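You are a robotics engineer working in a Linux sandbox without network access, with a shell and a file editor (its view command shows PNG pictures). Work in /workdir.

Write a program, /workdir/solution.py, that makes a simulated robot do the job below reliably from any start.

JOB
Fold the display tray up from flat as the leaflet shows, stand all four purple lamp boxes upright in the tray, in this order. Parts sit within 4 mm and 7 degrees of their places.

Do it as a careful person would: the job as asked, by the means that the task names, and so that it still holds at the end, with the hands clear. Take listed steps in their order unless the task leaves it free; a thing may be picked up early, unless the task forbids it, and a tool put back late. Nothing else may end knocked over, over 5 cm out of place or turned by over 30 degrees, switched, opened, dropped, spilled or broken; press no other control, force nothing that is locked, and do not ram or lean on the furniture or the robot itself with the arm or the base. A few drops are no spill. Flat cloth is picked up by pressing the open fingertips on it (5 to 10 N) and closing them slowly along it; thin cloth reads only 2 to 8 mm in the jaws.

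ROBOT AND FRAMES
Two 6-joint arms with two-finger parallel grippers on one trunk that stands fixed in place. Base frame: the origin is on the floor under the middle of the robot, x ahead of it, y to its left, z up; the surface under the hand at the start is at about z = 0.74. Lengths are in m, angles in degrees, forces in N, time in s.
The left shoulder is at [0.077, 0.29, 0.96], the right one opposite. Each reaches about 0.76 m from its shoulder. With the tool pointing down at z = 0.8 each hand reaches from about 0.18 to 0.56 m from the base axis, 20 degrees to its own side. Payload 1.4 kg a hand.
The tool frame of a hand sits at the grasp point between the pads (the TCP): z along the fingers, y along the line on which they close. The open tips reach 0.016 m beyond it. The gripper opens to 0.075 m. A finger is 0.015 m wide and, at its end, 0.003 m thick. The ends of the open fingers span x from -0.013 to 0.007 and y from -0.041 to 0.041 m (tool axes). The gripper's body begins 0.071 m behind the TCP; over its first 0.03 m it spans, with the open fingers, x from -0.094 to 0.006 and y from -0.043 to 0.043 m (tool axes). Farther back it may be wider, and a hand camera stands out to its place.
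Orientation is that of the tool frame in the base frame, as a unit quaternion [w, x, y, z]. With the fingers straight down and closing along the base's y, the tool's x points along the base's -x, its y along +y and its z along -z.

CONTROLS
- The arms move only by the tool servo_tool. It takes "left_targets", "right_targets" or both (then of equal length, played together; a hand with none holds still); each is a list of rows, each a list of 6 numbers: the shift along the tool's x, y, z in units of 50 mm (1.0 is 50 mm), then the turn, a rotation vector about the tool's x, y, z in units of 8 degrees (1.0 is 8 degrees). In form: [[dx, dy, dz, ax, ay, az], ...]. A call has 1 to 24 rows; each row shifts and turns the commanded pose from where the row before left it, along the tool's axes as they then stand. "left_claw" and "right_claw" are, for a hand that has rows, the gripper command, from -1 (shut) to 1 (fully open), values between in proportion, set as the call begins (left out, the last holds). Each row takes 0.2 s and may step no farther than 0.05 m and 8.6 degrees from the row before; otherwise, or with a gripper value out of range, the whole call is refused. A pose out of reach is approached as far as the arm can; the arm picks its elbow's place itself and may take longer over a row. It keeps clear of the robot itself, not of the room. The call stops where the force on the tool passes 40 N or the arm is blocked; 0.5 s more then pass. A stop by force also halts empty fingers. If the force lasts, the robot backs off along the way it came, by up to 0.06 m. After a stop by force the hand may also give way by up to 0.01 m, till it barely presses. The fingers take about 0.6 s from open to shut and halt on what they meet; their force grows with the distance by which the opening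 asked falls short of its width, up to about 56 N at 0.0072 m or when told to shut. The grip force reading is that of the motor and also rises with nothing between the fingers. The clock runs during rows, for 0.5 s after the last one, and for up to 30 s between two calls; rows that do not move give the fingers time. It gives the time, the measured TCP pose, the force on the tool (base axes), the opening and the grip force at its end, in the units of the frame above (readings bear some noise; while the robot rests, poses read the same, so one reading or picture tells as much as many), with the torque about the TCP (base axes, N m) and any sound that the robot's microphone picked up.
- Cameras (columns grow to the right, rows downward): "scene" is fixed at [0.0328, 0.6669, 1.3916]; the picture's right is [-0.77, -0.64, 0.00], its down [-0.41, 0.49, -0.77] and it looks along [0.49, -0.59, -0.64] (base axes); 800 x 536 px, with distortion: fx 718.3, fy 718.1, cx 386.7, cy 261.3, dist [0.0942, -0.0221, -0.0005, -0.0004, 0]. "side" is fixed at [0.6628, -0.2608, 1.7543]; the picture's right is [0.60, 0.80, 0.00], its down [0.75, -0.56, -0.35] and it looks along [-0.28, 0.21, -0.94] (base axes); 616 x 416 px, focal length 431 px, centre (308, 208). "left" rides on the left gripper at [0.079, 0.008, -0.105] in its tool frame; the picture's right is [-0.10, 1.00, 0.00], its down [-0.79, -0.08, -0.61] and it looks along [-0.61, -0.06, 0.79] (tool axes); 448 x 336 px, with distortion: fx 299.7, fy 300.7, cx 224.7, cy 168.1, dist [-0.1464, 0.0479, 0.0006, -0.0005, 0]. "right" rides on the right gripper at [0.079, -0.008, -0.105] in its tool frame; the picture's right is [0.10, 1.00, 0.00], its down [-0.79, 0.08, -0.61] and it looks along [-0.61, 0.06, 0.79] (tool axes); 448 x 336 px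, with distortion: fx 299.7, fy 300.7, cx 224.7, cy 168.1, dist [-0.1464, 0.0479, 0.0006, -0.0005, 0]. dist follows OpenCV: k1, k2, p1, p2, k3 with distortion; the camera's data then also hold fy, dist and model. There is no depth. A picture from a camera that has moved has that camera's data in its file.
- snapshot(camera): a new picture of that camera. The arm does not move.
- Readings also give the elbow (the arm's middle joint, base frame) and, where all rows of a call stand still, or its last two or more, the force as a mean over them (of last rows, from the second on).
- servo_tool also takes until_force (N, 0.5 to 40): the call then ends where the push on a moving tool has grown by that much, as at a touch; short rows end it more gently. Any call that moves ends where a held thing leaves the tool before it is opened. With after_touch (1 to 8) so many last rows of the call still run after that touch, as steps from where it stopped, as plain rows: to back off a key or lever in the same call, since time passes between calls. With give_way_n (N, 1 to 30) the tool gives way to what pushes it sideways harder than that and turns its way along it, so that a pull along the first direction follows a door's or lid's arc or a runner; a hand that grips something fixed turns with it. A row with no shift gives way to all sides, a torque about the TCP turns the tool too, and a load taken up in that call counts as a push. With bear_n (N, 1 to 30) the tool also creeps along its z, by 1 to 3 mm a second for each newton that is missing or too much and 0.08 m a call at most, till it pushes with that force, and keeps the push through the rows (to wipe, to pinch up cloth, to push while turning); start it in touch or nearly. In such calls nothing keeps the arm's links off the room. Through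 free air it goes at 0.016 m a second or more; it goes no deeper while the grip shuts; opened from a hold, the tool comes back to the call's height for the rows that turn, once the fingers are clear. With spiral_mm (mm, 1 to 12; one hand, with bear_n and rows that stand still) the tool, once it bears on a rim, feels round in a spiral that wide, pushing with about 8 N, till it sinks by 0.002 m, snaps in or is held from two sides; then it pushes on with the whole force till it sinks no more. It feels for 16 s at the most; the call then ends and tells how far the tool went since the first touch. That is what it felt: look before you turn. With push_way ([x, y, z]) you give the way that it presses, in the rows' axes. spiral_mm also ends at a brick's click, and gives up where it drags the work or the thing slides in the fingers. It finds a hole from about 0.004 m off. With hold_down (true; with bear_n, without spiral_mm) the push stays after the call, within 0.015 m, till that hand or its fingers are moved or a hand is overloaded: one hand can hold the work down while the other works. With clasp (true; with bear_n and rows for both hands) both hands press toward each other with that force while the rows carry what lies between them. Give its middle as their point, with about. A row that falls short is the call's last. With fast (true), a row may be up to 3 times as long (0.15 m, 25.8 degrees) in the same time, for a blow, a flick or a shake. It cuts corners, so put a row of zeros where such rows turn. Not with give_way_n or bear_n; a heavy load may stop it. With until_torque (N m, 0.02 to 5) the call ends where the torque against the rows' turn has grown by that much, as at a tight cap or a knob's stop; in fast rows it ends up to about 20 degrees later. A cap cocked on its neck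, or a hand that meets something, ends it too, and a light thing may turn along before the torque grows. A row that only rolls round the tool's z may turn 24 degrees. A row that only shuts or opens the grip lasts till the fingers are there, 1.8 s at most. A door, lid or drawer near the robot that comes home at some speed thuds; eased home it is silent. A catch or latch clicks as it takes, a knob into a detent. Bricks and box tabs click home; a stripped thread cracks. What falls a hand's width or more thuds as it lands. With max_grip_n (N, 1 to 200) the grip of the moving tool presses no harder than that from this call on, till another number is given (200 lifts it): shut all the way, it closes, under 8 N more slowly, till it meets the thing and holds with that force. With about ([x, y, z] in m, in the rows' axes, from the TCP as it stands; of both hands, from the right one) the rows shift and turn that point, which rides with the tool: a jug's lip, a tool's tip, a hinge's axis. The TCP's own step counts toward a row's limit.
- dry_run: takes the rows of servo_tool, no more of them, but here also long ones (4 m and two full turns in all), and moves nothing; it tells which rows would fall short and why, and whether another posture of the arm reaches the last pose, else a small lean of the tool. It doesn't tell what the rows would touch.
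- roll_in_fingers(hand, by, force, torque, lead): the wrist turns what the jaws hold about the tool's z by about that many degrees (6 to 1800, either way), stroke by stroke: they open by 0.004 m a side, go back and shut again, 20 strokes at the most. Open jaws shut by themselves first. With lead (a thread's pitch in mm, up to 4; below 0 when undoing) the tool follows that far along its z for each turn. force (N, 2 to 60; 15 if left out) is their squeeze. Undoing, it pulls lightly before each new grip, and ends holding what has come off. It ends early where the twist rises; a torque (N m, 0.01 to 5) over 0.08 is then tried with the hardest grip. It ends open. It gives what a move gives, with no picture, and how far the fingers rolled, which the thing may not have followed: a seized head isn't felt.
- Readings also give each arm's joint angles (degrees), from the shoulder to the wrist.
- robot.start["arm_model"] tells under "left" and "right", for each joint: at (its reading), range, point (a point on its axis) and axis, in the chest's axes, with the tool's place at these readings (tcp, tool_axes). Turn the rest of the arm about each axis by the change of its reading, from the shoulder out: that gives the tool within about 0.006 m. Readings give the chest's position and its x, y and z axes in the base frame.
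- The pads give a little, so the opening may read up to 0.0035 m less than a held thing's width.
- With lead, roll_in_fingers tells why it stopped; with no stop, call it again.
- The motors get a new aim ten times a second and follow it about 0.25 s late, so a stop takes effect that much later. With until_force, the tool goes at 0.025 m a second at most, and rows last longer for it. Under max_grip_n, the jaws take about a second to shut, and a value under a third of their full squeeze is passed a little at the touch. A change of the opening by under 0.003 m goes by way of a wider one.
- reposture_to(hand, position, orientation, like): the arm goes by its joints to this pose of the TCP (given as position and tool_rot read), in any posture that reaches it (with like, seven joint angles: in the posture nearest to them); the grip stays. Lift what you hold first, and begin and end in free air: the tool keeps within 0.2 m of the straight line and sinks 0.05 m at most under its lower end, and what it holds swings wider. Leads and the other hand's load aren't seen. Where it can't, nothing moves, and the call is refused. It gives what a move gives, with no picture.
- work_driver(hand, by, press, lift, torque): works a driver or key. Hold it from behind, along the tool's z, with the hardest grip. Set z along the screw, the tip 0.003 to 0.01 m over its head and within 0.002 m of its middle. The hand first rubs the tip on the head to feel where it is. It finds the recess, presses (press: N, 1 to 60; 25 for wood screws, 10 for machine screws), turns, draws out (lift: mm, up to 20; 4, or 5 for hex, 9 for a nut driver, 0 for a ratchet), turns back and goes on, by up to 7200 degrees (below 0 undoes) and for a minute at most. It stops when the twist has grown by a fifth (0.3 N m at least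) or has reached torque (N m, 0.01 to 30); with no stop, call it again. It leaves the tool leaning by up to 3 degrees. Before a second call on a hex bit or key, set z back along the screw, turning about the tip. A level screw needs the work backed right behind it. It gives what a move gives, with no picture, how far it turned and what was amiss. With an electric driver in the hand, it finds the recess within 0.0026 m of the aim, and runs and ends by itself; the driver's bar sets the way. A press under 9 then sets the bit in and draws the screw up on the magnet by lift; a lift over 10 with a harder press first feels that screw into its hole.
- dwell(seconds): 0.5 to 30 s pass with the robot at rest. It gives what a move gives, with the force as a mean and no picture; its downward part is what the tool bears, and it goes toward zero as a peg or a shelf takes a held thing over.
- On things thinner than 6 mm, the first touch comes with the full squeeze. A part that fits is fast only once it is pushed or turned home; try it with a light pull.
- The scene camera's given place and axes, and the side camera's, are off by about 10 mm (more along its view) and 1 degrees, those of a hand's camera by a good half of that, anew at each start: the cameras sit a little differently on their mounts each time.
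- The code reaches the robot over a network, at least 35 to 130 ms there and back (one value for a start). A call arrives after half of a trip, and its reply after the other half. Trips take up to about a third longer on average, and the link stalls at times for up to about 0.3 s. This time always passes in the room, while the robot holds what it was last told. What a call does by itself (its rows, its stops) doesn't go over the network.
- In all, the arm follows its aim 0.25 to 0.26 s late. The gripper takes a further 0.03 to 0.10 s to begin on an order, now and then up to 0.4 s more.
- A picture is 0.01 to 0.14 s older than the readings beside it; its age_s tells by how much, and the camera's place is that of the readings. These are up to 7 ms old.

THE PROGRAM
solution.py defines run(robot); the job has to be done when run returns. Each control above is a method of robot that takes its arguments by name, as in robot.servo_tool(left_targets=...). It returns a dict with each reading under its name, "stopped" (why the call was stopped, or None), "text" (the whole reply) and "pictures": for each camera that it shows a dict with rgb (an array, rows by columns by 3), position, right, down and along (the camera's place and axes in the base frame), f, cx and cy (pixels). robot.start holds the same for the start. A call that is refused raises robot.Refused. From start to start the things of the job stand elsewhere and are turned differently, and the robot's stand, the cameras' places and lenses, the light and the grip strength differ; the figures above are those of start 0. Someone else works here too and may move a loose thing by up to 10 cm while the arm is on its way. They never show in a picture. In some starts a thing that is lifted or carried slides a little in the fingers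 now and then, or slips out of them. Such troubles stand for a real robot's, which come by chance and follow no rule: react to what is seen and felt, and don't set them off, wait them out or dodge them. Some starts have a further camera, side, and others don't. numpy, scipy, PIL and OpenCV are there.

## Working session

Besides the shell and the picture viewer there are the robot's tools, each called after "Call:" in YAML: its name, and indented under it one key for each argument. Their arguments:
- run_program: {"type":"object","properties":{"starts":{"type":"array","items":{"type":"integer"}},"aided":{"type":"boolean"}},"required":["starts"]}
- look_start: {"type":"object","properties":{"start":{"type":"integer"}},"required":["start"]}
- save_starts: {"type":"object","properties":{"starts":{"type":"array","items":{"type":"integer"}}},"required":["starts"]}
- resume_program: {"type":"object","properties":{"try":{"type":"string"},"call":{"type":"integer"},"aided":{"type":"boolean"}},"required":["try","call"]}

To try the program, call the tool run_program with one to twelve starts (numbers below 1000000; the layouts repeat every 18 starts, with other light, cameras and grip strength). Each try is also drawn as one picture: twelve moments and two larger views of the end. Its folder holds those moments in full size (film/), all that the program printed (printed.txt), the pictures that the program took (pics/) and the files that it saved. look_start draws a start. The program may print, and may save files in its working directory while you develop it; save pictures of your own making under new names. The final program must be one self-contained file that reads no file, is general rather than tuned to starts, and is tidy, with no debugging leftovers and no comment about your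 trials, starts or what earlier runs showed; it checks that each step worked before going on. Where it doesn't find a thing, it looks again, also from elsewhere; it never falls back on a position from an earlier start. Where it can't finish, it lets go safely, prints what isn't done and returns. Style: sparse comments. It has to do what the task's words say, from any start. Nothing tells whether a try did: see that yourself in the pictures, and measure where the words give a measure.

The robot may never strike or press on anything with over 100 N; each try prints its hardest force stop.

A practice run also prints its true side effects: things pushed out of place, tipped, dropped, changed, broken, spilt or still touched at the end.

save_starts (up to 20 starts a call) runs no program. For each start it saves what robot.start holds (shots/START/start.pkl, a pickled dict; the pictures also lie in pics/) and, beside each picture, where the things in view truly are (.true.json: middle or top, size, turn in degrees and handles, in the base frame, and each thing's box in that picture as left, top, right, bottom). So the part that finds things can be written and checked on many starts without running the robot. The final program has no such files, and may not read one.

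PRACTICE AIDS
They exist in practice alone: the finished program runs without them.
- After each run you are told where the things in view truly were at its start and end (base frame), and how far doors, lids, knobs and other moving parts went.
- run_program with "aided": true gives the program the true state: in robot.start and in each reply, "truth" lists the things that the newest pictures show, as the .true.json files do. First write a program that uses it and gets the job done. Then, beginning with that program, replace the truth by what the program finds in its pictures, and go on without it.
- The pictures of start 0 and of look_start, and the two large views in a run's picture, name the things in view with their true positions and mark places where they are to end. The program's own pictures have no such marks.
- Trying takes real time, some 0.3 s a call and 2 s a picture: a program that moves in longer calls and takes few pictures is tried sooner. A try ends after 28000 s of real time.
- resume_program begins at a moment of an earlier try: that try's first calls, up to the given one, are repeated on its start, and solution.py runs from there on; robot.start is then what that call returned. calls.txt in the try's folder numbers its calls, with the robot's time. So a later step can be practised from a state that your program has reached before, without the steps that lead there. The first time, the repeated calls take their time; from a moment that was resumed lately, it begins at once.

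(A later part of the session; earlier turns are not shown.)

```bash
cd /workdir; ls; ls src; ls runs | tail -20; cat src/s4_fold.py
```

```text
dev
pics
runs
shots
solution.py
src
src_bak_2200
start0
tmp
build.py
dbg.py
ends.py
final_a.py
h1.py
h2.py
h3.py
h4.py
h5.py
lg.sh
mv.py
off.py
s1_arm.py
s2_see.py
s3_room.py
s4_fold.py
s5_job.py
sm.sh
sub.py
t1.py
t2.py
t3.py
t4.py
t5.py
t6.py
t7.py
t8.py
t9.py
walls.py
062_start54
062_start55
062_start56
062_start78
063_start101
063_start102
063_start103
063_start104
063_start105
063_start106
063_start107
063_start108
063_start109
063_start110
063_start111
063_start112
064_start105
065_start105
065_start43
065_start44
# ---------------------------------------------------------------- folding

def blank_sides(start, goal):
    """For each end of the blank, the side from which it must be pushed."""
    ahead, spin = local(goal[:2], np.r_[start[:2], (start[2] + goal[2]) / 2])[0], np.radians(goal[2] - start[2])
    return {side: BACK if ahead < side * spin * 0.075 else FRONT for side in (1, -1)}


def push_blank(rig, bench, start, goal):
    """Slides the blank with a fingertip in a notch at each end, between flap and ear."""
    sides, sideways, rots = blank_sides(start, goal), local(goal[:2], start)[1], {}

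    def notch(hand, place, gap=0.0):
        finger = np.abs(turn(z=place[2]).T @ rots.get(hand, down()))[:2, :2] @ [0.0075, 0.003]
        x, y = np.array([0.047, EAR_END + 0.006 * (sideways * hand.side > 0)]) + finger + gap
        return placed(np.array([x * sides[hand.side], y * hand.side, 0]), place)

    def stage(place, force, gap=0.0, lift=0.0, sliding=0.0):
        poses = {}
        for hand in rig.hands:
            way = notch(hand, goal) - notch(hand, start)
            push = force * (sliding * way / max(length(way), 0.02) - UP)
            poses[hand] = hand.at(notch(hand, place, gap) + lift * UP + lag[hand], rots[hand], push)
        return poses

    def play(*stages, **args):
        rig.play({hand: [poses[hand] for poses in stages] for hand in rig.hands}, **args)

    def ease(hand, R):
        points = [notch(hand, place, 0.008) - R @ TIP for place in np.linspace(start, goal, 4)]
        return min(4, *(min(slack(hand.side, (p + 0.03 * UP, R)), 150 * bench.gap((p, R))) for p in points))

    lag = {hand: np.zeros(3) for hand in rig.hands}
    for hand in rig.hands:
        yaw = bearing(hand.side, (notch(hand, start) + notch(hand, goal)) / 2)
        rots[hand] = max((down(yaw, lean) for lean in range(0, 55, 5)), key=lambda R: ease(hand, R))
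    rig.travel(stage(start, 0, 0.008, 0.02), width=0, max_grip_n=200)
    play(stage(start, 0, 0.008), stage(start, 4, 0.008), step=0.008)
    trace_drag(rig, {hand: notch(hand, start, 0.008) for hand in rig.hands}, [(int(np.degrees(np.arccos(-R[2, 2])).round()), round(ease(h, R), 1)) for h, R in rots.items()], sides)  #D
    play(*[stage(place, 4, sliding=0.7) for place in np.linspace(start, goal, 6)], step=0.012, wait=1)
    trace_drag(rig, {hand: notch(hand, goal) for hand in rig.hands})  #D
    for hand in rig.hands:
        p, R = hand.pose
        lag[hand] = np.clip(notch(hand, goal) - p - R @ TIP, -0.02, 0.02) * [1, 1, 0]
    play(stage(goal, 4, sliding=0.7), wait=1)
    trace_drag(rig, {hand: notch(hand, goal) for hand in rig.hands})  #D
    lag = {hand: np.zeros(3) for hand in rig.hands}
    play(stage(goal, 2, 0.004), stage(goal, 0, 0.008, 0.015), stage(goal, 0, 0.008, 0.09), step=0.02)


class LongWall:
    """Raises the front or the back wall with the left hand."""
    ALONG = 0.09

    def __init__(self, hand, k):
        self.hand, self.k, self.work, self.missed = hand, k, None, False
        self.insets = deque((0.0012, 0.0032, -0.001, 0.005))
        self.crease, self.slant = np.array([k * CREASE, self.ALONG, CARD / 2]), 25 if k == FRONT else 10

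    def rot(self, lean):
        return turn(y=-self.k * lean) @ down(-90, self.slant)

    def lean(self):
        return -self.k * angles(self.work.rot() @ self.rot(0).T)[1]

    def inner_tip(self, width):
        return TIP + [0.004, -self.k * (width / 2 + 0.001), 0]

    def raise_from(self, place, angle):
        flat, self.missed = angle < 11 or (self.missed and angle < 25), False
        self.work, self.slant = Work(self.hand, place), 5 if flat else 25 if self.k == FRONT else 10
        if flat:
            self.break_crease()
        elif angle < 55:
            self.scoop()
        else:
            self.overfold(angle)
        self.hand.go(self.work.at(self.work.point() + 0.06 * UP, self.work.rot()))

    def break_crease(self):
        """One fingertip pins the floor while the other catches the wall's edge, and the hand rocks it up."""
        hand, work, lean = self.hand, self.work, -2.0
        middle = np.array([self.k * (0.069 - self.insets[0]) + 0.001, self.ALONG, 0.002])

        def press(*forces, **args):
            hand.go(*[work.at(middle, self.rot(lean), -f * UP) for f in forces], **args)

        def rock(force, *leans, **args):
            hand.go(*[work.at(root, self.rot(lean + a), -force * UP, tip) for a in leans], **args)

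        hand.travel(work.at(middle + 0.02 * UP, self.rot(lean)), 0.09, width=OPEN, max_grip_n=200)
        press(3, step=0.008)
        middle[:2] = work.point()[:2]
        press(8, 13, 18, 23)
        trace_work(work, "land", "lean %.1f" % self.lean())  #D
        # Pressed down, the soft wrist gives way toward the lean at which both tips bear.
        for _ in range(2):
            lean = self.lean() + 0.4
            press(23)
        press(23, wait=3, width=0, max_grip_n=10)
        trace_work(work, "sq", "cmd %.1f lean %.1f" % (lean, self.lean()))  #D
        tip = self.inner_tip(hand.width)
        root = np.r_[work.point(tip)[:2], 0.002]
        for grip, leans in ((10, [3]), (15, [3, 7]), (21, [7, 13, 19]), (21, [26, 32])):
            if hand.width > 0.044:
                rock(26, *leans, width=0, max_grip_n=grip)
                trace_work(work, "rock", grip, leans)  #D
                if grip == 15 and hand.width < 0.058:
                    self.insets.rotate(-1)
        if hand.width > 0.044:
            hand.rig.dwell(3)
            trace_work(work, "rocked")  #D
            rock(12, 24, 16)
        hand.go(work.at(root + 0.004 * UP, self.rot(self.lean()), spot=tip), width=OPEN, wait=1, max_grip_n=200)

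    def scoop(self):
        """The inner fingertip holds the floor down while the outer one closes under the wall."""
        hand, work, R = self.hand, self.work, self.rot(-2)
        tip, foot = self.inner_tip(0.072), self.crease + [-self.k * 0.011, 0, 0.001]
        hand.travel(work.at(foot + 0.012 * UP, R, spot=tip), 0.09, width=0.072, max_grip_n=200)
        hand.go(work.at(foot + 0.004 * UP, R, spot=tip), *[work.at(foot, R, -f * UP, tip) for f in (3, 6)])
        trace_work(work, "land")  #D
        hand.go(width=0, wait=3)
        trace_work(work, "close")  #D
        self.missed = not 0.001 < hand.width < 0.04
        if not self.missed:
            start, crease, flat = self.lean(), self.crease.copy(), hand.width < 0.004
            if flat:
                crease[0] = work.point()[0]
            spot = TIP + work.rot().T @ (crease - work.point())
            top = 43 if flat else start + 38
            self.swing(crease, spot, start, top, start if flat else top, 3 * flat)
        hand.go(width=0.072, wait=2)

    def overfold(self, angle):
        """Card springs back, so the wall is held well past upright for a while."""
        hand, work, start = self.hand, self.work, 0.5
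        out = max(0.012, 0.053 * np.cos(np.radians(angle)))
        grip = np.array([self.k * (CREASE + out / 2), self.ALONG, 0.022])
        hand.travel(work.at(grip, self.rot(start)), 0.09, width=out + 0.03, max_grip_n=200)
        hand.go(work.at([self.k * 0.048, *grip[1:]], self.rot(start)), width=0, wait=2)
        trace_work(work, "close")  #D
        if hand.width > 0.001:
            spot = TIP + work.rot().T @ ((self.crease - work.point()) * [0, 1, 1])
            self.swing(self.crease, spot, start, start + (55 if self.k == FRONT else 46), start, 20)
        hand.go(width=0.04, wait=2)

    def swing(self, crease, spot, start, top, end, seconds):
        hand, work = self.hand, self.work
        most = 10 if seconds > 10 else 6
        hand.go(*[work.at(crease, self.rot(a), -min(most, 3 + 2 * i) * UP, spot)
                  for i, a in enumerate(np.linspace(start, top, 8))], wait=1)
        if seconds:
            hand.rig.dwell(seconds)
        trace_work(work, "held", "lean %.1f" % self.lean())  #D
        back = np.linspace(top, end, 2 + int((top - end) / 8))[1:]
        hand.go(*[work.at(crease, self.rot(a), -3 * UP, spot) for a in back])


class Holder:
    """A hand that grips a long wall, keeps it upright and holds the tray down by it."""
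    R = down(-90, 20)

    def __init__(self, work, k):
        self.hand, self.k, self.work, self.pressed = work.hand, k, work, False
        self.grip = np.array([k * CREASE, 0.035, 0.018])

    def take(self, press):
        hand, work = self.hand, self.work
        hand.travel(work.at(self.grip + [self.k * 0.008, 0, 0], self.R), 0.1, width=0.06, max_grip_n=200)
        hand.go(work.at(self.grip, self.R), width=0, wait=2)
        self.grip[2] = work.point()[2]
        if not self.holds():
            return False
        if press:
            hand.go(*self.pressing())
        self.pressed = press
        trace_work(work, "hold")  #D
        return True

    def shift(self, goal):
        start = np.r_[self.work.origin[:2], angles(self.work.axes @ self.work.mirror)[2]]
        way = [Work(self.hand, place).at(self.grip + 0.002 * UP, self.R) for place in np.linspace(start, goal, 5)]
        self.hand.go(*way, step=0.012, wait=1)
        self.work = Work(self.hand, goal)

    def holds(self):
        return 0.001 < self.hand.width < 0.005

    def pressing(self):
        return [self.work.at(self.grip, self.R, -f * UP) for f in (0, 7, 14, 20)]

    def about(self, pivot, swing, force):
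        return self.work.at(pivot, swing @ self.R, force * UP, TIP + self.R.T @ (pivot - self.grip))

    def tip_up(self):
        """Lifts the tray's other end."""
        self.hand.go(*self.pressing()[::-1], self.about(np.array([self.grip[0], END, 0]), turn(x=-8), 2), step=0.01)
        trace_work(self.work, "tilt")  #D

    def release(self):
        """Leans the wall in before letting go, so that it springs back to upright."""
        hand, work = self.hand, self.work
        if self.holds():
            crease = np.r_[self.grip[:2], CARD / 2]
            hand.go(*self.pressing()[:0:-1] * self.pressed, self.about(crease, turn(y=-self.k * 14), -5),
                    work.at(self.grip, self.R, -2 * UP))
        hand.go(width=0.045, wait=1)
        hand.go(work.at(self.grip + [0, 0.03, 0.1], self.R))
        trace_work(work, "released")  #D


def sweep_ear(work, k):
    """The shut fingers push an ear round its crease, past square."""
    hand, R, spot = work.hand, down(-90, 35), TIP - [0.011, 0, 0]

    def at(angle, force=0.0, z=0.027, gap=0.0):
        c, s = np.cos(np.radians(angle)), np.sin(np.radians(angle))
        push, touch = np.array([-k * c, -s, 0]), np.array([k * (0.047 - 0.027 * s), EAR_HINGE + 0.027 * c, z])
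        return work.at(touch - (abs(c) * 0.009 + s * 0.003 + 0.002 + gap) * push, R, force * push, spot)

    hand.travel(at(0, gap=0.018), 0.09, width=0, max_grip_n=200)
    hand.go(*[at(a, 1.5 + a / 60) for a in (0, 20, 40, 60, 80, 100, 120, 135, 149)], step=0.012)
    hand.rig.dwell(15)
    trace_work(work, "ear held")  #D
    hand.go(*[at(a) for a in (130, 110, 85, 65)], at(65, z=0.085, gap=0.01), step=0.02)


class EndWall:
    """Rolls an end flap over the ears till its tab clicks into the floor."""
    X = -0.005
    FOLDS = (90, 85, 95), (51, 40, 70), (48, 45, 15), (25, 25, 10), (2, 33, 2), (5, 3, 3)

    def __init__(self, work):
        self.work, self.hand, self.rig = work, work.hand, work.hand.rig

    def at(self, y, z, lean=0, force=(0, 0), finger=0.0):
        return self.work.at([self.X, y, z], turn(x=-lean) @ down(), [0, *force], TIP + [0, finger, 0])

    def roll(self, holder, bent):
        """With the tray tipped up the shut fingers get under the flap; they raise it and fold it inward.

        A flap that is already bent farther out is lifted close to its root."""
        hand, (radius, overlap) = self.hand, (0.045, 0) if bent else (0.114, 0.028)

        def under(angle, lean, force):
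            a, e = np.radians([angle, 110 - lean])
            y, z = radius * np.array([np.cos(a), np.sin(a)]) - overlap * np.array([np.cos(e), np.sin(e)])
            return self.at(END + 0.002 + y, CARD / 2 + z, lean, force * np.array([-np.sin(a + 0.6), np.cos(a + 0.6)]))

        hand.travel(self.at(0.26, 0.09, 25), width=0, max_grip_n=200)
        hand.go(self.at(0.26, 0.014, 45))
        holder.tip_up()
        hand.go(self.at(0.17 if bent else 0.222, 0.014, 45), step=0.02)
        self.rig.play({hand: [under(24, 45, 1), under(28, 45, 1), under(32, 44, 1.5), under(36, 42, 1.5)],
                       holder.hand: holder.pressing()}, step=0.015)
        trace_work(self.work, "lift")  #D
        hand.go(under(48, 34, 2), under(60, 24, 2), under(72, 12, 2), step=0.015)
        trace_work(self.work, "raise")  #D
        hand.go(self.at(0.14, 0.088, 0, (-2, 0), -0.025), width=0.05, step=0.015)
        for y, z, *force in ((0.115, 0.088, -3, 0), (0.097, 0.078, -3, -2),
                             (0.086, 0.062, -2, -3), (0.085, 0.045, 0, -4)):
            hand.go(self.at(y, z, 0, force, -0.025), step=0.01)
            trace_work(self.work, "roll")  #D

    def roll_again(self):
        """The outer finger pushes a wall that has sprung back upright, and the inner one folds it down."""
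        self.hand.travel(self.at(0.205, 0.07, 45, finger=0.025), width=0.05, max_grip_n=200)
        for y, z, lean, *force in ((0.2, 0.025, 45, 0, 0), (0.155, 0.026, 45, -1, 0), (0.131, 0.035, 45, -3, 0),
                                   (0.132, 0.042, 22, -3, -2), (0.135, 0.045, 0, 0, -4)):
            self.hand.go(self.at(y, z, lean, force, 0.025), step=0.012)
            trace_work(self.work, "again")  #D

    def lock(self):
        hand, clicks = self.hand, self.rig.clicks
        for y, z, width in ((0.113, 0.028, 0.034), (0.12, 0.02, 0.022)):
            hand.go(self.at(y, z, 0, (0, -4)), width=width, step=0.01)
            trace_work(self.work, "tuck")  #D
        if self.work.point()[2] < 0.045:
            for width in (0.013, 0.006):
                hand.go(self.at(0.12, 0.026, 0, (0, -2)), width=width, wait=3)
            trace_work(self.work, "clamp")  #D
            for _ in range(6):
                if self.rig.clicks == clicks and hand.width > 0.007:
                    self.stroke(clicks)
        hand.go(width=0.04, wait=2, max_grip_n=200)
        hand.go(self.at(0.12, 0.1))
        trace_work(self.work, "off")  #D

    def stroke(self, clicks):
        """Gripping lightly, the fingers slide down the outer wall and draw the inner one into its slot."""
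        hand, rig = self.hand, self.rig
        hand.go(self.at(0.12, 0.032), width=0.013, wait=2, max_grip_n=200)
        hand.go(width=0, wait=3, max_grip_n=7)
        trace_work(self.work, "light", rig.last[hand.name + "_gripper_force"])  #D
        if rig.last[hand.name + "_gripper_force"] < 24:
            for force in (20, 27, 33):
                if rig.clicks == clicks and self.work.point()[2] > 0.014:
                    hand.go(self.at(0.12, 0.026, 0, (0, -force)), wait=1)
                    trace_work(self.work, "drag", force, rig.last[hand.name + "_gripper_force"])  #D
            hand.go(self.at(0.12, 0.018, 0, (0, -2)))


def seat_top(work):
    hand, R, spot = work.hand, down(-90), TIP - [0.003, 0, 0]
    hand.travel(work.at([0, 0.122, 0.066], R, spot=spot), 0.09, width=0, max_grip_n=200)
    hand.go(*[work.at([0, 0.122, 0.055], R, -f * UP, spot) for f in (0, 4, 8, 14, 20, 26)], step=0.008, wait=3)
    trace_work(work, "seat")  #D
    hand.go(work.at([0, 0.122, 0.09], R, spot=spot), step=0.02)
```

```bash
cd /workdir; cat src/s5_job.py; cat runs/065_start105/log.txt | cut -c1-220 | head -150
```

```text
# ---------------------------------------------------------------- the job

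SURVEY = ((0.22, 0.19, 0.26, 0, 0), (0.22, 0.43, 0.26, 0, 0), (0.42, 0.45, 0.29, 0, 15),
          (0.43, 0.2, 0.29, 0, 15), (0.33, 0.28, 0.26, -90, 0))
WIDER_SURVEY = ((0.24, 0.22, 0.26, -90, -15), (0.24, 0.36, 0.26, 90, 0), (0.44, 0.38, 0.24, 70, 0),
                (0.5, 0.3, 0.24, 0, 10), (0.48, 0.22, 0.22, -90, 0))
LEANS = (-25, -12, 0, 12, 25, 35, 45, 55)
LOOKOUTS = (((0, 0.16, 0.125), -90), ((-0.03, 0.2, 0.2), -60), ((0.03, 0.24, 0.24), -90))


class Job:
    def __init__(self, robot):
        self.rig = Rig(robot)
        self.tray = Tray(self.rig.hands)
        self.bench = Bench(self.tray)
        self.front_place = self.work_place = None
        self.failures, self.surveyed = Counter(), False

    def steps(self):
        return (("finding the blank and the boxes", self.find_things),
                ("clearing room to work", self.clear_room),
                ("raising the front wall", lambda: self.raise_wall(FRONT, self.front_place)),
                ("raising the back wall", lambda: self.raise_wall(BACK, self.work_place)),
                ("setting the tray straight", lambda: self.bring_to(self.work_place, 0.018)),
                ("turning in the ears", lambda: self.turn_ears(self.rig.hands)),
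                ("locking the end walls", self.lock_ends),
                ("squaring the walls", self.square_walls),
                ("standing the boxes in the tray", self.fill))

    # -- looking

    def survey(self, stations):
        views = []
        for x, y, z, yaw, lean in stations:
            self.rig.travel({hand: (above((x, y * hand.side), z), down(yaw * hand.side, lean))
                             for hand in self.rig.hands}, 0.18, width=OPEN, wait=2, max_grip_n=200)
            views += [hand.view() for hand in self.rig.hands]
        return views

    def find_things(self):
        views = []
        for stations in (SURVEY, WIDER_SURVEY):
            views += self.survey(stations)
            for hand in self.rig.hands:
                hand.mount = find_mount([view for view in views if view.hand is hand])
            for view in views:
                view.settle()
            ranked = sorted(((*self.tray.discover(view), view) for view in views), key=lambda entry: -entry[0])
            trace("discover", [(int(s), p) for s, p, _ in ranked[:4]])  #D
            self.tray.state[Tray.PLACE] = ranked[0][1]
            self.tray.touched(0.05)
            sightings = 0
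            for score, place, view in ranked:
                if score > 100 and length((place - self.tray.place)[:2]) < 0.1:
                    view.settle()
                    sightings += self.tray.observe(view, span=0.09)
            for view in views:
                view.settle()
                self.bench.note(view)
            self.bench.boxes = locate_boxes(views, 4)
            if sightings and len(self.bench.boxes) == 4 and all(hand.mount for hand in self.rig.hands):
                break
        else:
            raise Unfinished("they don't all show in the pictures")
        self.bench.find_leaflet()
        edge, limit = self.bench.front_edge(), max(0.36, self.bench.leaflet.min() - 0.17)
        self.work_place = np.array([max(min(0.37, limit), edge + 0.1), 0, 0])
        self.front_place = np.array([max(min(0.385, limit), edge + 0.16), 0, 20])
        trace("edge", edge, self.bench.leaflet.min(), self.front_place, self.work_place)  #D

    def glimpse(self, hand, point, yaw, lean, choices=()):
        work = Work(hand, self.tray.place)
        poses = [work.at(point, down(*angles)) for angles in product((yaw, -45, 0), (lean, 20, 35))]
        hand.travel(max(poses, key=lambda pose: min(slack(hand.side, pose), 2)), width=OPEN, wait=2, max_grip_n=200)
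        view = hand.view()
        self.bench.note(view)
        return self.tray.observe(view, choices)

    def look(self, hand, choices=(), holding=False):
        """A fresh look at the tray from above the hand's own end, or failing that from elsewhere."""
        if not holding:
            hand.other.rest()
        for point, yaw in LOOKOUTS:
            if self.glimpse(hand, point, yaw, 10 * holding, choices):
                return Work(hand, self.tray.place)
        raise Unfinished("the tray doesn't show in the pictures")

    # -- moving the blank

    def bring_to(self, goal, tolerance):
        for _ in range(6):
            if length((self.tray.place - goal) * [1, 0.5, 0.004]) < tolerance:
                return
            if self.tray.angle("wall", FRONT) > 55:
                holder = self.hold(self.rig.left, FRONT, press=False)
                holder.shift(goal)
                self.let_go(holder)
            else:
                push_blank(self.rig, self.bench, self.tray.place, goal)
            self.tray.state[Tray.PLACE] = goal
            self.tray.touched(0.03)
            self.look(self.rig.left)
        raise Unfinished("the tray won't slide to where the hands can work on it")

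    # -- moving boxes

    def elbow_room(self, xy):
        """How far a box standing here is from where the blank and the hands will pass; below zero it is in the way."""
        beside_front = np.r_[placed(np.array([0, 0.14, 0]), self.front_place)[:2], self.front_place[2]]
        gaps = [outside(xy, self.work_place, (0.175, 0.33)), outside(xy, self.work_place, (0.165, 0.485)),
                outside(xy, beside_front, (0.175, 0.19))]
        for place in np.linspace(self.tray.place, self.front_place, 6):
            gaps.append(outside(xy, place, (WALL_EDGE, FLAP_EDGE)) - 0.055)
            for side, k in blank_sides(self.tray.place, self.front_place).items():
                tip = placed(np.array([0.06 * k, 0.18 * side, 0]), place)[:2]
                gaps.append(length(xy - tip) - 0.14)
        return np.min(gaps, axis=0)

    def spots(self, box, cost):
        """Goals for a box on free table, the cheapest first."""
        spots = GRID[::3, ::3].reshape(-1, 2)
        costs = (cost(spots) + 100 * np.maximum(0, 0.055 - cell(self.bench.room(), spots))
                 + 100 * np.maximum(0, 0.1 - self.bench.distance(spots, box))
                 + 6 * np.maximum(0, length(np.abs(spots) - (0.06, 0.3)) - 0.5)
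                 + 10 * np.maximum(0, 0.1 - outside(spots, np.zeros(3), (0.17, 0.28))))
        return lambda hand: [(costs[i], spots[i], bearing(hand.side, spots[i]), LEANS) for i in np.argsort(costs)[:40]]

    def plan_carry(self, box, goals):
        """The hand, grip and goal that cost least. goals(hand) lists (cost, place, yaw of the hand, leans)."""
        plans = []
        for hand in self.rig.hands:
            ahead, ends = bearing(hand.side, box), goals(hand)
            for quarter, lean in product(range(-2, 3), LEANS):
                yaw = ahead + (box[2] - ahead + 45) % 90 - 45 + 90 * quarter
                spare = grip_slack(hand.side, box, yaw, lean)
                if spare < 0:
                    continue
                own = (0.003 * abs(lean - 12) + 0.03 * max(0, 8 - spare) + 0.2 * self.failures[hand.side, lean]
                       + 30 * self.bench.crowding(box, box, yaw, lean))
                for cost, xy, end_yaw, leans in ends:
                    if lean in leans and grip_slack(hand.side, xy, end_yaw, lean) > 2:
                        cost += 0.0005 * abs(end_yaw - yaw) + 30 * self.bench.crowding(box, xy, end_yaw, lean)
                        plans.append((own + cost, Carrier(box, hand, yaw, lean), xy, end_yaw))
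                        break
        for margin, (_, carrier, xy, end_yaw) in product((0.025, 0.008, 0), sorted(plans, key=lambda plan: plan[0])):
            way = [grip_pose(at, yaw, carrier.lean, back=back)
                   for at, yaw in ((box, carrier.yaw), (xy, end_yaw)) for back in (0.06, 0) if at[0] < 0.3]
            if not way or carrier.hand.clears_trunk(way, margin):
                return carrier, xy, end_yaw
        raise Unfinished("a box stands out of reach")

    def sight(self, box, hand, pose):
        hand.other.rest()
        hand.travel(pose, 0.125, width=OPEN, wait=2, max_grip_n=200)
        view = hand.view()
        self.bench.note(view)
        score, place = find_face(view, box, 0.04)
        trace_box(self, "face %.2f" % score, place)  #D
        # A box's side can pass for a faint lid, so that counts only right after a survey.
        found = score > (0.45 if self.surveyed else 0.66)
        if found:
            box[:] = place
        return found

    def inspect(self, box):
        """Looks at a box from close by; if it doesn't stand there, the table is surveyed anew."""
        hand = self.rig.left if box[1] > 0 else self.rig.right
        poses = [grip_pose(box, bearing(hand.side, box), lean, back=0.11) for lean in (0, 12, 25, 35, 45)]
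        if self.sight(box, hand, max(poses, key=lambda pose: min(3, slack(hand.side, pose), (pose[0][0] - 0.2) * 100))):
            return True
        self.find_boxes()
        return False

    def pick(self, box, goals):
        """Brings a hand squarely over a box and takes it. None if that failed."""
        for _ in range(3):
            plan = carrier, xy, _ = self.plan_carry(box, goals)
            trace("plan", carrier.hand.name, "yaw %.0f lean %.0f" % (carrier.yaw, carrier.lean), plan[1:])  #D
            before = box.copy()
            if not self.sight(box, carrier.hand, grip_pose(box, carrier.yaw, carrier.lean, back=0.06)):
                break
            twist = (box[2] - carrier.yaw + 45) % 90 - 45
            if abs(twist) < 8 and length((box - before)[:2]) < 0.012:
                carrier.yaw += twist
                if carrier.take(exact=self.tray.holds(xy)):
                    self.failures, self.surveyed = Counter(), False
                    return plan
                break
        self.failures[carrier.hand.side, carrier.lean] += 1
        self.find_boxes()
        return None

    def find_boxes(self):
        """A box that is found near its old place keeps that, which is known more closely."""
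        views, wanted = [], 4 - len(self.bench.filled)
        for stations in (SURVEY, WIDER_SURVEY):
            views += self.survey(stations)
            found = locate_boxes(views, wanted, self.bench.stowed())
            if len(found) == wanted:
                self.bench.boxes = [next((old for old in self.bench.boxes if length((old - new)[:2]) < 0.03), new)
                                    for new in found]
                self.surveyed = True
                return
        raise Unfinished("a box doesn't show in the pictures")

    def put_on_table(self, carrier, xy, yaw):
        box = carrier.box
        if carrier.holds():
            carrier.carry(self.bench.lane(box, xy), yaw)
        carrier.set_down(box[:2].copy())
        score, place = find_face(carrier.hand.view(), box, 0.03)
        trace_box(self, "parked %.2f" % score, place)  #D
        box[:] = place
        if score < 0.45:
            self.find_boxes()

    def park(self, box):
        if self.inspect(box) and self.elbow_room(box[:2]) < 0:
            plan = self.pick(box, self.spots(box, lambda xy: length(xy - box[:2])
                                             + 30 * np.maximum(0, 0.012 - self.elbow_room(xy))))
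            if plan:
                self.put_on_table(*plan)

    def clear_room(self):
        for _ in range(16):
            in_the_way = [box for box in self.bench.boxes if self.elbow_room(box[:2]) < 0]
            if not in_the_way:
                self.look(self.rig.right)
                self.look(self.rig.left)
                if all(self.elbow_room(box[:2]) > -0.01 for box in self.bench.boxes):
                    return
            else:
                self.park(max(in_the_way, key=lambda box: box[0] + abs(box[1])))
        raise Unfinished("boxes are still in the way")

    # -- folding

    def raise_wall(self, k, place):
        hand = self.rig.left
        wall = LongWall(hand, k)
        for attempt in range(18):
            angle = self.tray.angle("wall", k)
            if angle > 55 and k == FRONT:
                place = np.array([min(place[0], 0.4), 0, 22])
            self.bring_to(place, 0.014 if angle < 11 else 0.025)
            wall.raise_from(self.tray.place, angle)
            self.tray.touched()
            if k == BACK:
                self.tray.expect(("wall", FRONT), self.tray.angle("wall", FRONT))
            self.tray.expect(("wall", k), 15 if angle < 11 else 70)
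            self.look(hand, [{("wall", k): a} for a in range(0, 101, 5)])
            if self.tray.angle("wall", k) > (82 if k == FRONT else 75) - attempt / 2 and angle > 55:
                return
        raise Unfinished("it won't stay up")

    def hold(self, hand, k, press=True):
        for _ in range(3):
            holder = Holder(self.look(hand), k)
            held = holder.take(press)
            self.tray.touched(0.006)
            self.tray.expect(("wall", k), 90)
            if held:
                return holder
            holder.release()
        raise Unfinished("the wall can't be gripped")

    def let_go(self, holder):
        holder.release()
        self.tray.touched(0.006)
        self.tray.expect(("wall", holder.k), 84)

    def turn_ears(self, hands):
        for hand, k in product(hands, (BACK, FRONT)):
            self.turn_ear(hand, k)

    def turn_ear(self, hand, k):
        ear = "ear", k, hand.side
        for _ in range(3):
            holder = self.hold(hand.other, k)
            sweep_ear(self.look(hand, holding=True), k)
            self.tray.touched(0.003)
            self.look(hand, [{ear: 0}, {ear: 85}], holding=True)
            hand.rest()
            self.let_go(holder)
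            if self.tray.angle(*ear) > 45:
                return
        raise Unfinished("an ear won't stay in")

    def lock_ends(self):
        for hand in self.rig.hands[::-1]:
            self.lock_end(hand)

    def lock_end(self, hand):
        """The back wall is held, as it leans out the most and its ear would be in the flap's way."""
        creases = [(name, hand.side) for name in ("outer", "top", "inner")]
        choices = [dict(zip(creases, folds)) for folds in EndWall.FOLDS]
        for attempt in range(6):
            flat = self.tray.angle(*creases[0]) < 35
            if flat and attempt:
                self.turn_ears([hand])
            holder, clicks = self.hold(hand.other, BACK), self.rig.clicks
            end = EndWall(self.look(hand, holding=True))
            if flat:
                end.roll(holder, bent=attempt > 0)
            else:
                end.roll_again()
            end.lock()
            self.tray.touched(0.003)
            if self.rig.clicks == clicks:
                work = self.look(hand, choices, holding=True)
                if self.tray.angle(*creases[0]) > 75:
                    seat_top(work)
            hand.rest()
            self.let_go(holder)
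            self.look(hand, choices if self.rig.clicks == clicks else choices[:1])
            if self.tray.angle(*creases[0]) > 75:
                return
        raise Unfinished("a tab won't click home")

    def square_walls(self):
        """A wall that is gripped and leant in stays upright by its ears; then the end walls are pressed home."""
        for _ in range(3):
            for k in (FRONT, BACK):
                self.let_go(self.hold(self.rig.left, k))
            for k in (FRONT, BACK):
                self.tray.expect(("wall", k), 90, 3)
            self.look(self.rig.left)
            if abs(self.tray.angle("wall", FRONT) + self.tray.angle("wall", BACK) - 182) < 6:
                break
        else:
            raise Unfinished("a long wall won't stay upright")
        for hand in self.rig.hands:
            seat_top(self.look(hand))
            self.tray.touched(0.003)

    # -- filling

    def fill(self):
        for _ in range(24):
            self.stow(min(self.bench.boxes, key=lambda box: length(box[:2] - self.tray.place[:2])))
            if not self.bench.boxes:
                self.count_stowed()
            if len(self.bench.filled) == 4:
                return
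        raise Unfinished(f"only {len(self.bench.filled)} of the four are in")

    def count_stowed(self):
        """Each box in the tray must show its purple lid at full height; one that doesn't is searched for."""
        bench, shown = self.bench, set()
        lid = np.array(list(product((-0.018, 0, 0.018), (-0.018, 0, 0.018), [TALL + CARD])))
        for hand in self.rig.hands:
            if len(shown) < 4:
                self.look(hand)
                hand.travel(Work(hand, self.tray.place).at((0, 0.1, 0.22), down(-90)), 0.18, wait=2)
                view = hand.view()
                trace("lids", [view.at(view.purple, placed(lid, box)).mean() for box in bench.stowed()])  #D
                shown |= {along for along, box in zip(bench.filled, bench.stowed())
                          if view.at(view.purple, placed(lid, box)).mean() > 0.7}
        bench.filled = list(shown)
        if len(shown) < 4:
            self.find_boxes()

    def stow(self, box):
        """Takes a box to the tray or, if it can only be gripped at too much of a slant for that, nearer to it."""
        bench, tray = self.bench, self.tray
        self.look(self.rig.left if box[1] > 0 else self.rig.right)
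        if not self.inspect(box):
            return
        nearer = self.spots(box, lambda xy: 1 + length(np.abs(xy) - (0.4, 0.3)) + 0.2 * length(xy - box[:2])
                            + 100 * np.maximum(0, 0.09 - outside(xy, tray.place, (CREASE, END))))
        plan = self.pick(box, lambda hand: [(0, bench.in_tray(bench.slot(hand.side)[0])[:2],
                                             tray.place[2] - 90 * hand.side, (0, 12, 25)), *nearer(hand)])
        if not plan:
            return
        carrier, xy, yaw = plan
        home = box[:2].copy(), carrier.yaw
        if not tray.holds(xy):
            return self.put_on_table(*plan)
        lane = bench.lane(box, xy)
        if not (carrier.carry(lane, yaw) and self.let_down(carrier, lane[-1, 2])):
            if carrier.holds() or len(bench.filled) < 3:
                return self.put_on_table(carrier, *home)
            # The last box may have slipped right into its gap.
            carrier.leave()
        tray.touched(0.004)
        score, _ = find_face(carrier.hand.view(), box, 0.012, TALL + CARD, turns=(-4, 0, 4))
        trace_box(self, "stowed %.2f" % score, _, local(_[:2], tray.place), local(box[:2], tray.place))  #D
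        if score < 0.4:
            return self.find_boxes()
        bench.boxes = [other for other in bench.boxes if other is not box]
        bench.filled.append(local(box[:2], tray.place)[1])

    def let_down(self, carrier, lift):
        """Lowers a box into its slot by stages, so that it can't come down hard on a rim or a neighbour."""
        bench, side = self.bench, carrier.hand.side
        self.glimpse(carrier.hand.other, (0, 0.31, 0.17), -90, 12)
        entry, goal = (bench.in_tray(along)[:2] for along in bench.slot(side))
        if length(entry - carrier.box[:2]) > 0.015 or not carrier.steady():
            return False
        stages = [lift, *(z for z in (TALL + 0.01, TALL - 0.012, RIM + 0.008, RIM - 0.016, 0.012) if z < lift)]
        if not (all(carrier.reach(entry, z) for z in stages) and carrier.reach(goal, 0.008)):
            if carrier.holds():
                carrier.reach(entry, lift)
            return False
        carrier.reach(goal, CARD - 0.004)
        carrier.leave()
        return True

    def withdraw(self):
        for hand in self.rig.hands:
            hand.go(hand.pose)
            hand.go(width=OPEN, wait=3, max_grip_n=200)
        for hand in self.rig.hands:
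            hand.rest()


def run(robot):
    job = Job(robot)
    steps = job.steps()
    steps = trace_start(job, steps)  #D
    for i, (task, step) in enumerate(steps):
        try:
            trace_step(job, task)  #D
            step()
        except (Unfinished, robot.Refused, ValueError) as why:
            print(f"Stopped while {task}: {why}. Not done: {', '.join(name for name, _ in steps[i:])}.")
            break
    trace_step(job, "end")  #D
    job.withdraw()
0/0 ===== finding the blank and the boxes |  T[0.363, -0.128, 6, 0] [0. 0. 0. 0. 0. 0. 0. 0. 0.] [0. 0. 0. 0. 0. 0. 0. 0. 0.]
17/20 mount left [-2.796 -2.661  6.651  0.176]
17/20 mount right [ 3.589  1.648 10.39   0.538]
17/20 discover [(782, array([ 0.364, -0.132,  6.   ])), (741, array([ 0.364, -0.132,  6.   ])), (658, array([ 0.364, -0.132,  6.   ])), (504, array([ 0.352, -0.132,  6.   ]))]
17/20 fit r sur 0 hits 216 sh 0.97  [0.368 -0.132 4.2] |  T[0.363, -0.128, 6, 0]
17/20 fit l sur 1 hits 217 sh 0.96  [0.367 -0.128 5.2] |  T[0.363, -0.128, 6, 0]
17/20 fit r sur 1 hits 199 sh 0.97  [0.365 -0.129 5.0] |  T[0.363, -0.128, 6, 0]
17/20 fit r sur 6 hits 138 sh 0.95  [0.364 -0.130 5.5] |  T[0.363, -0.128, 6, 0]
17/20 fit l sur 2 hits 111 sh 0.96  [0.363 -0.129 5.6] |  T[0.363, -0.128, 6, 0]
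17/20 fit l sur 6 hits 43 sh 0.93  [0.361 -0.126 6.3] |  T[0.363, -0.128, 6, 0]
17/20 box score 0.44 [0.42 0.27]
17/20 box score 0.41 [ 0.305 -0.535]
17/20 box score 0.38 [0.51 0.2 ]
17/20 box score 0.36 [ 0.6  -0.48]
17/20 edge 0.14500000000000005 0.5250000000000004 [ 0.36  0.   20.  ] [0.36 0.   0.  ]
17/20 ===== clearing room to work |  T[0.363, -0.128, 6, 0] [-0.2 -0.7  0.4  0.6  0.3 -0.4 -0.3 -0.  -0.1] [ 0.6 -0.2 -0.2 -0.2  0.7 -1.4 -0.1 -0.4  0. ]
20/37 face 1.00 [ 0.491  0.203 -3.   ] err [-3.7 -1. ] yaw 1 z 0.788 tilt 0
20/37 plan left yaw -3 lean 25 (array([0.55, 0.2 ]), np.float64(-11.53462065364461))
22/39 face 1.00 [ 0.493  0.202 -3.   ] err [-2.3 -1.7] yaw 1 z 0.788 tilt 0
23/41 down [-3.  0.  0.]
25/44 took [244.254 116.605] [ 0.493  0.202 -3.   ] 0.0527 err [-1.6 -0.5] yaw 1 z 0.789 tilt 1
28/49 reach -0.004 [  0.549   0.202 -11.535] [-0.1 -1.1 -4.8] err [-2.7 -1.2] yaw 0 z 0.789 tilt 1
31/52 parked 1.00 [  0.55    0.203 -11.535] err [-2.  -0.8] yaw 0 z 0.788 tilt 0
33/55 face 1.00 [ 0.415  0.282 82.5  ] err [-5.3  0. ] yaw 0 z 0.788 tilt 0
33/55 plan left yaw -8 lean 12 (array([0.55 , 0.305]), np.float64(0.5846305207052753))
35/57 face 0.93 [ 0.416  0.282 82.5  ] err [-3.9  0. ] yaw 0 z 0.788 tilt 0
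36/59 down [1.7 1.3 2.9]
38/61 took [243.206 110.939] [ 0.417  0.283 82.5  ] 0.0527 err [-3.   0.2] yaw 0 z 0.789 tilt 0
41/66 reach -0.004 [0.549 0.304 0.585] [-0.4  0.5 -5.8] err [-2.8 -0.5] yaw 1 z 0.789 tilt 1
44/70 parked 1.00 [0.55  0.304 0.585] err [-2.1 -0.4] yaw 1 z 0.788 tilt 0
47/76 fit r sur 2 hits 180 sh 0.99  [0.362 -0.125 6.4] |  T[0.363, -0.128, 6, 0]
50/82 fit l sur 17 hits 155 sh 0.96  [0.360 -0.125 6.2] |  T[0.363, -0.128, 6, 0]
50/82 ===== raising the front wall |  T[0.363, -0.128, 6, 0] [ 0.3  0.3 -0.3  0.9  0.8 -0.  -0.1  0.  -0.2] [ 0.6 -0.3 -0.  -0.1  0.5 -1.1 -0.1 -0.3 -0.1]
52/87 drag [array([ 1., -1.,  1.]), array([ 1.,  1., -0.])] [(0, 4), (0, 4)] {1: -1, -1: -1} |  T[0.363, -0.128, 6, 0]
53/91 drag [array([ 11., -10.,   0.]), array([ -8., -14.,   1.])] |  T[0.395, -0.026, 7, 0]
54/92 drag [array([2., 1., 0.]), array([-4., -2.,  1.])] |  T[0.397, -0.015, 7, 0]
58/99 fit l sur 11 hits 242 sh 1.00  [0.400 -0.009 8.1] |  T[0.398, -0.012, 7, 0]
60/105 drag [array([-1.,  1.,  1.]), array([ 1., -0.,  4.])] [(35, 4), (30, np.float64(3.6))] {1: 1, -1: 1} |  T[0.398, -0.012, 7, 0]
61/108 drag [array([5., 2., 1.]), array([ 10., -14.,   4.])] |  T[0.371, -0.02, 18, 0]
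62/109   EXTRA left hand out of reach, approached as far as the arm can row 1 (row 1: the arm would meet the robot's body; short by 0.005 m and 0.0 degrees)
62/109 drag [array([5., 2., 1.]), array([-5., 22.,  4.])] |  T[0.352, 0.009, 21, 0]
63/110   EXTRA left hand out of reach, approached as far as the arm can row 1 (row 1: the arm would meet the robot's body; short by 0.014 m and 2.0 degrees)
68/119 fit l sur 2 hits 168 sh 0.99  [0.341 0.004 22.7] |  T[0.34, 0.001, 22, 0]
70/123 drag [array([ 1., -1.,  1.]), array([1., 0., 1.])] [(0, 4), (0, 4)] {1: -1, -1: -1} |  T[0.34, 0.001, 22, 0]
71/124   EXTRA left hand out of reach, approached as far as the arm can row 1 (row 1: the arm would meet the robot's body; short by 0.009 m and 1.0 degrees)
71/124 drag [array([-35.,   2.,   1.]), array([-13.,  -6.,   1.])] |  T[0.34, 0.001, 22, 0]
72/125   EXTRA left hand out of reach, approached as far as the arm can row 1 (row 1: the arm would meet the robot's body; short by 0.038 m and 2.0 degrees)
72/125 drag [array([-34.,   2.,   1.]), array([-11.,  -7.,   1.])] |  T[0.34, 0.001, 22, 0]
73/126   EXTRA left hand out of reach, approached as far as the arm can row 1 (row 1: the arm would meet the robot's body; short by 0.013 m and 0.0 degrees)
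78/134 fit l sur 1 hits 165 sh 1.00  [0.344 0.005 23.6] |  T[0.341, 0.002, 23, 0]
80/138 drag [array([ 1., -1.,  0.]), array([2., 1., 1.])] [(0, 4), (0, 4)] {1: -1, -1: -1} |  T[0.341, 0.002, 23, 0]
81/139   EXTRA left hand out of reach, approached as far as the arm can row 1 (row 1: the arm would meet the robot's body; short by 0.01 m and 1.0 degrees)
81/139 drag [array([-34.,   2.,   1.]), array([-6., -3.,  1.])] |  T[0.341, 0.002, 23, 0]
82/140   EXTRA left hand out of reach, approached as far as the arm can row 1 (row 1: the arm would meet the robot's body; short by 0.038 m and 2.0 degrees)
82/140 drag [array([-34.,   2.,   1.]), array([-5., -5.,  1.])] |  T[0.341, 0.002, 23, 0]
83/141   EXTRA left hand out of reach, approached as far as the arm can row 1 (row 1: the arm would meet the robot's body; short by 0.013 m and 0.0 degrees)
88/149 fit l sur 0 hits 169 sh 0.99  [0.346 0.007 22.7] |  T[0.343, 0.004, 22, 0]
90/153 drag [array([ 2., -0.,  0.]), array([ 1., -0.,  1.])] [(0, 4), (0, 4)] {1: -1, -1: -1} |  T[0.343, 0.004, 22, 0]
91/154   EXTRA left hand out of reach, approached as far as the arm can row 1 (row 1: the arm would meet the robot's body; short by 0.011 m and 2.0 degrees)
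91/154 drag [array([-29.,   5.,   0.]), array([-9., -3.,  1.])] |  T[0.343, 0.004, 22, 0]
92/155   EXTRA left hand out of reach, approached as far as the arm can row 1 (row 1: the arm would meet the robot's body; short by 0.034 m and 2.0 degrees)
92/155 drag [array([-29.,   5.,   0.]), array([-8., -5.,  1.])] |  T[0.343, 0.004, 22, 0]
98/163 fit l sur 0 hits 166 sh 0.98  [0.348 0.007 22.2] |  T[0.344, 0.004, 21, 0]
100/168 drag [array([ 1., -1.,  0.]), array([1., 1., 1.])] [(0, 4), (0, 4)] {1: -1, -1: -1} |  T[0.344, 0.004, 21, 0]
101/169   EXTRA left hand out of reach, approached as far as the arm can row 1 (row 1: the arm would meet the robot's body; short by 0.01 m and 1.0 degrees)
101/169 drag [array([-27.,   6.,   0.]), array([-8., -2.,  1.])] |  T[0.344, 0.004, 21, 0]
102/170 drag [array([1., 4., 0.]), array([-6., -4.,  1.])] |  T[0.355, -0.001, 18, 0]
108/179 fit l sur 0 hits 153 sh 0.99  [0.359 0.002 19.3] |  T[0.355, -0.001, 18, 0]
108/179 ===== end |  T[0.355, -0.001, 18, 0] [ 0.1  0.3 -0.6  0.5  1.4 -0.3 -0.2 -0.1 -0.1] [ 0.6 -0.3 -0.  -0.   0.5 -1.1 -0.1 -0.3 -0.1]
```

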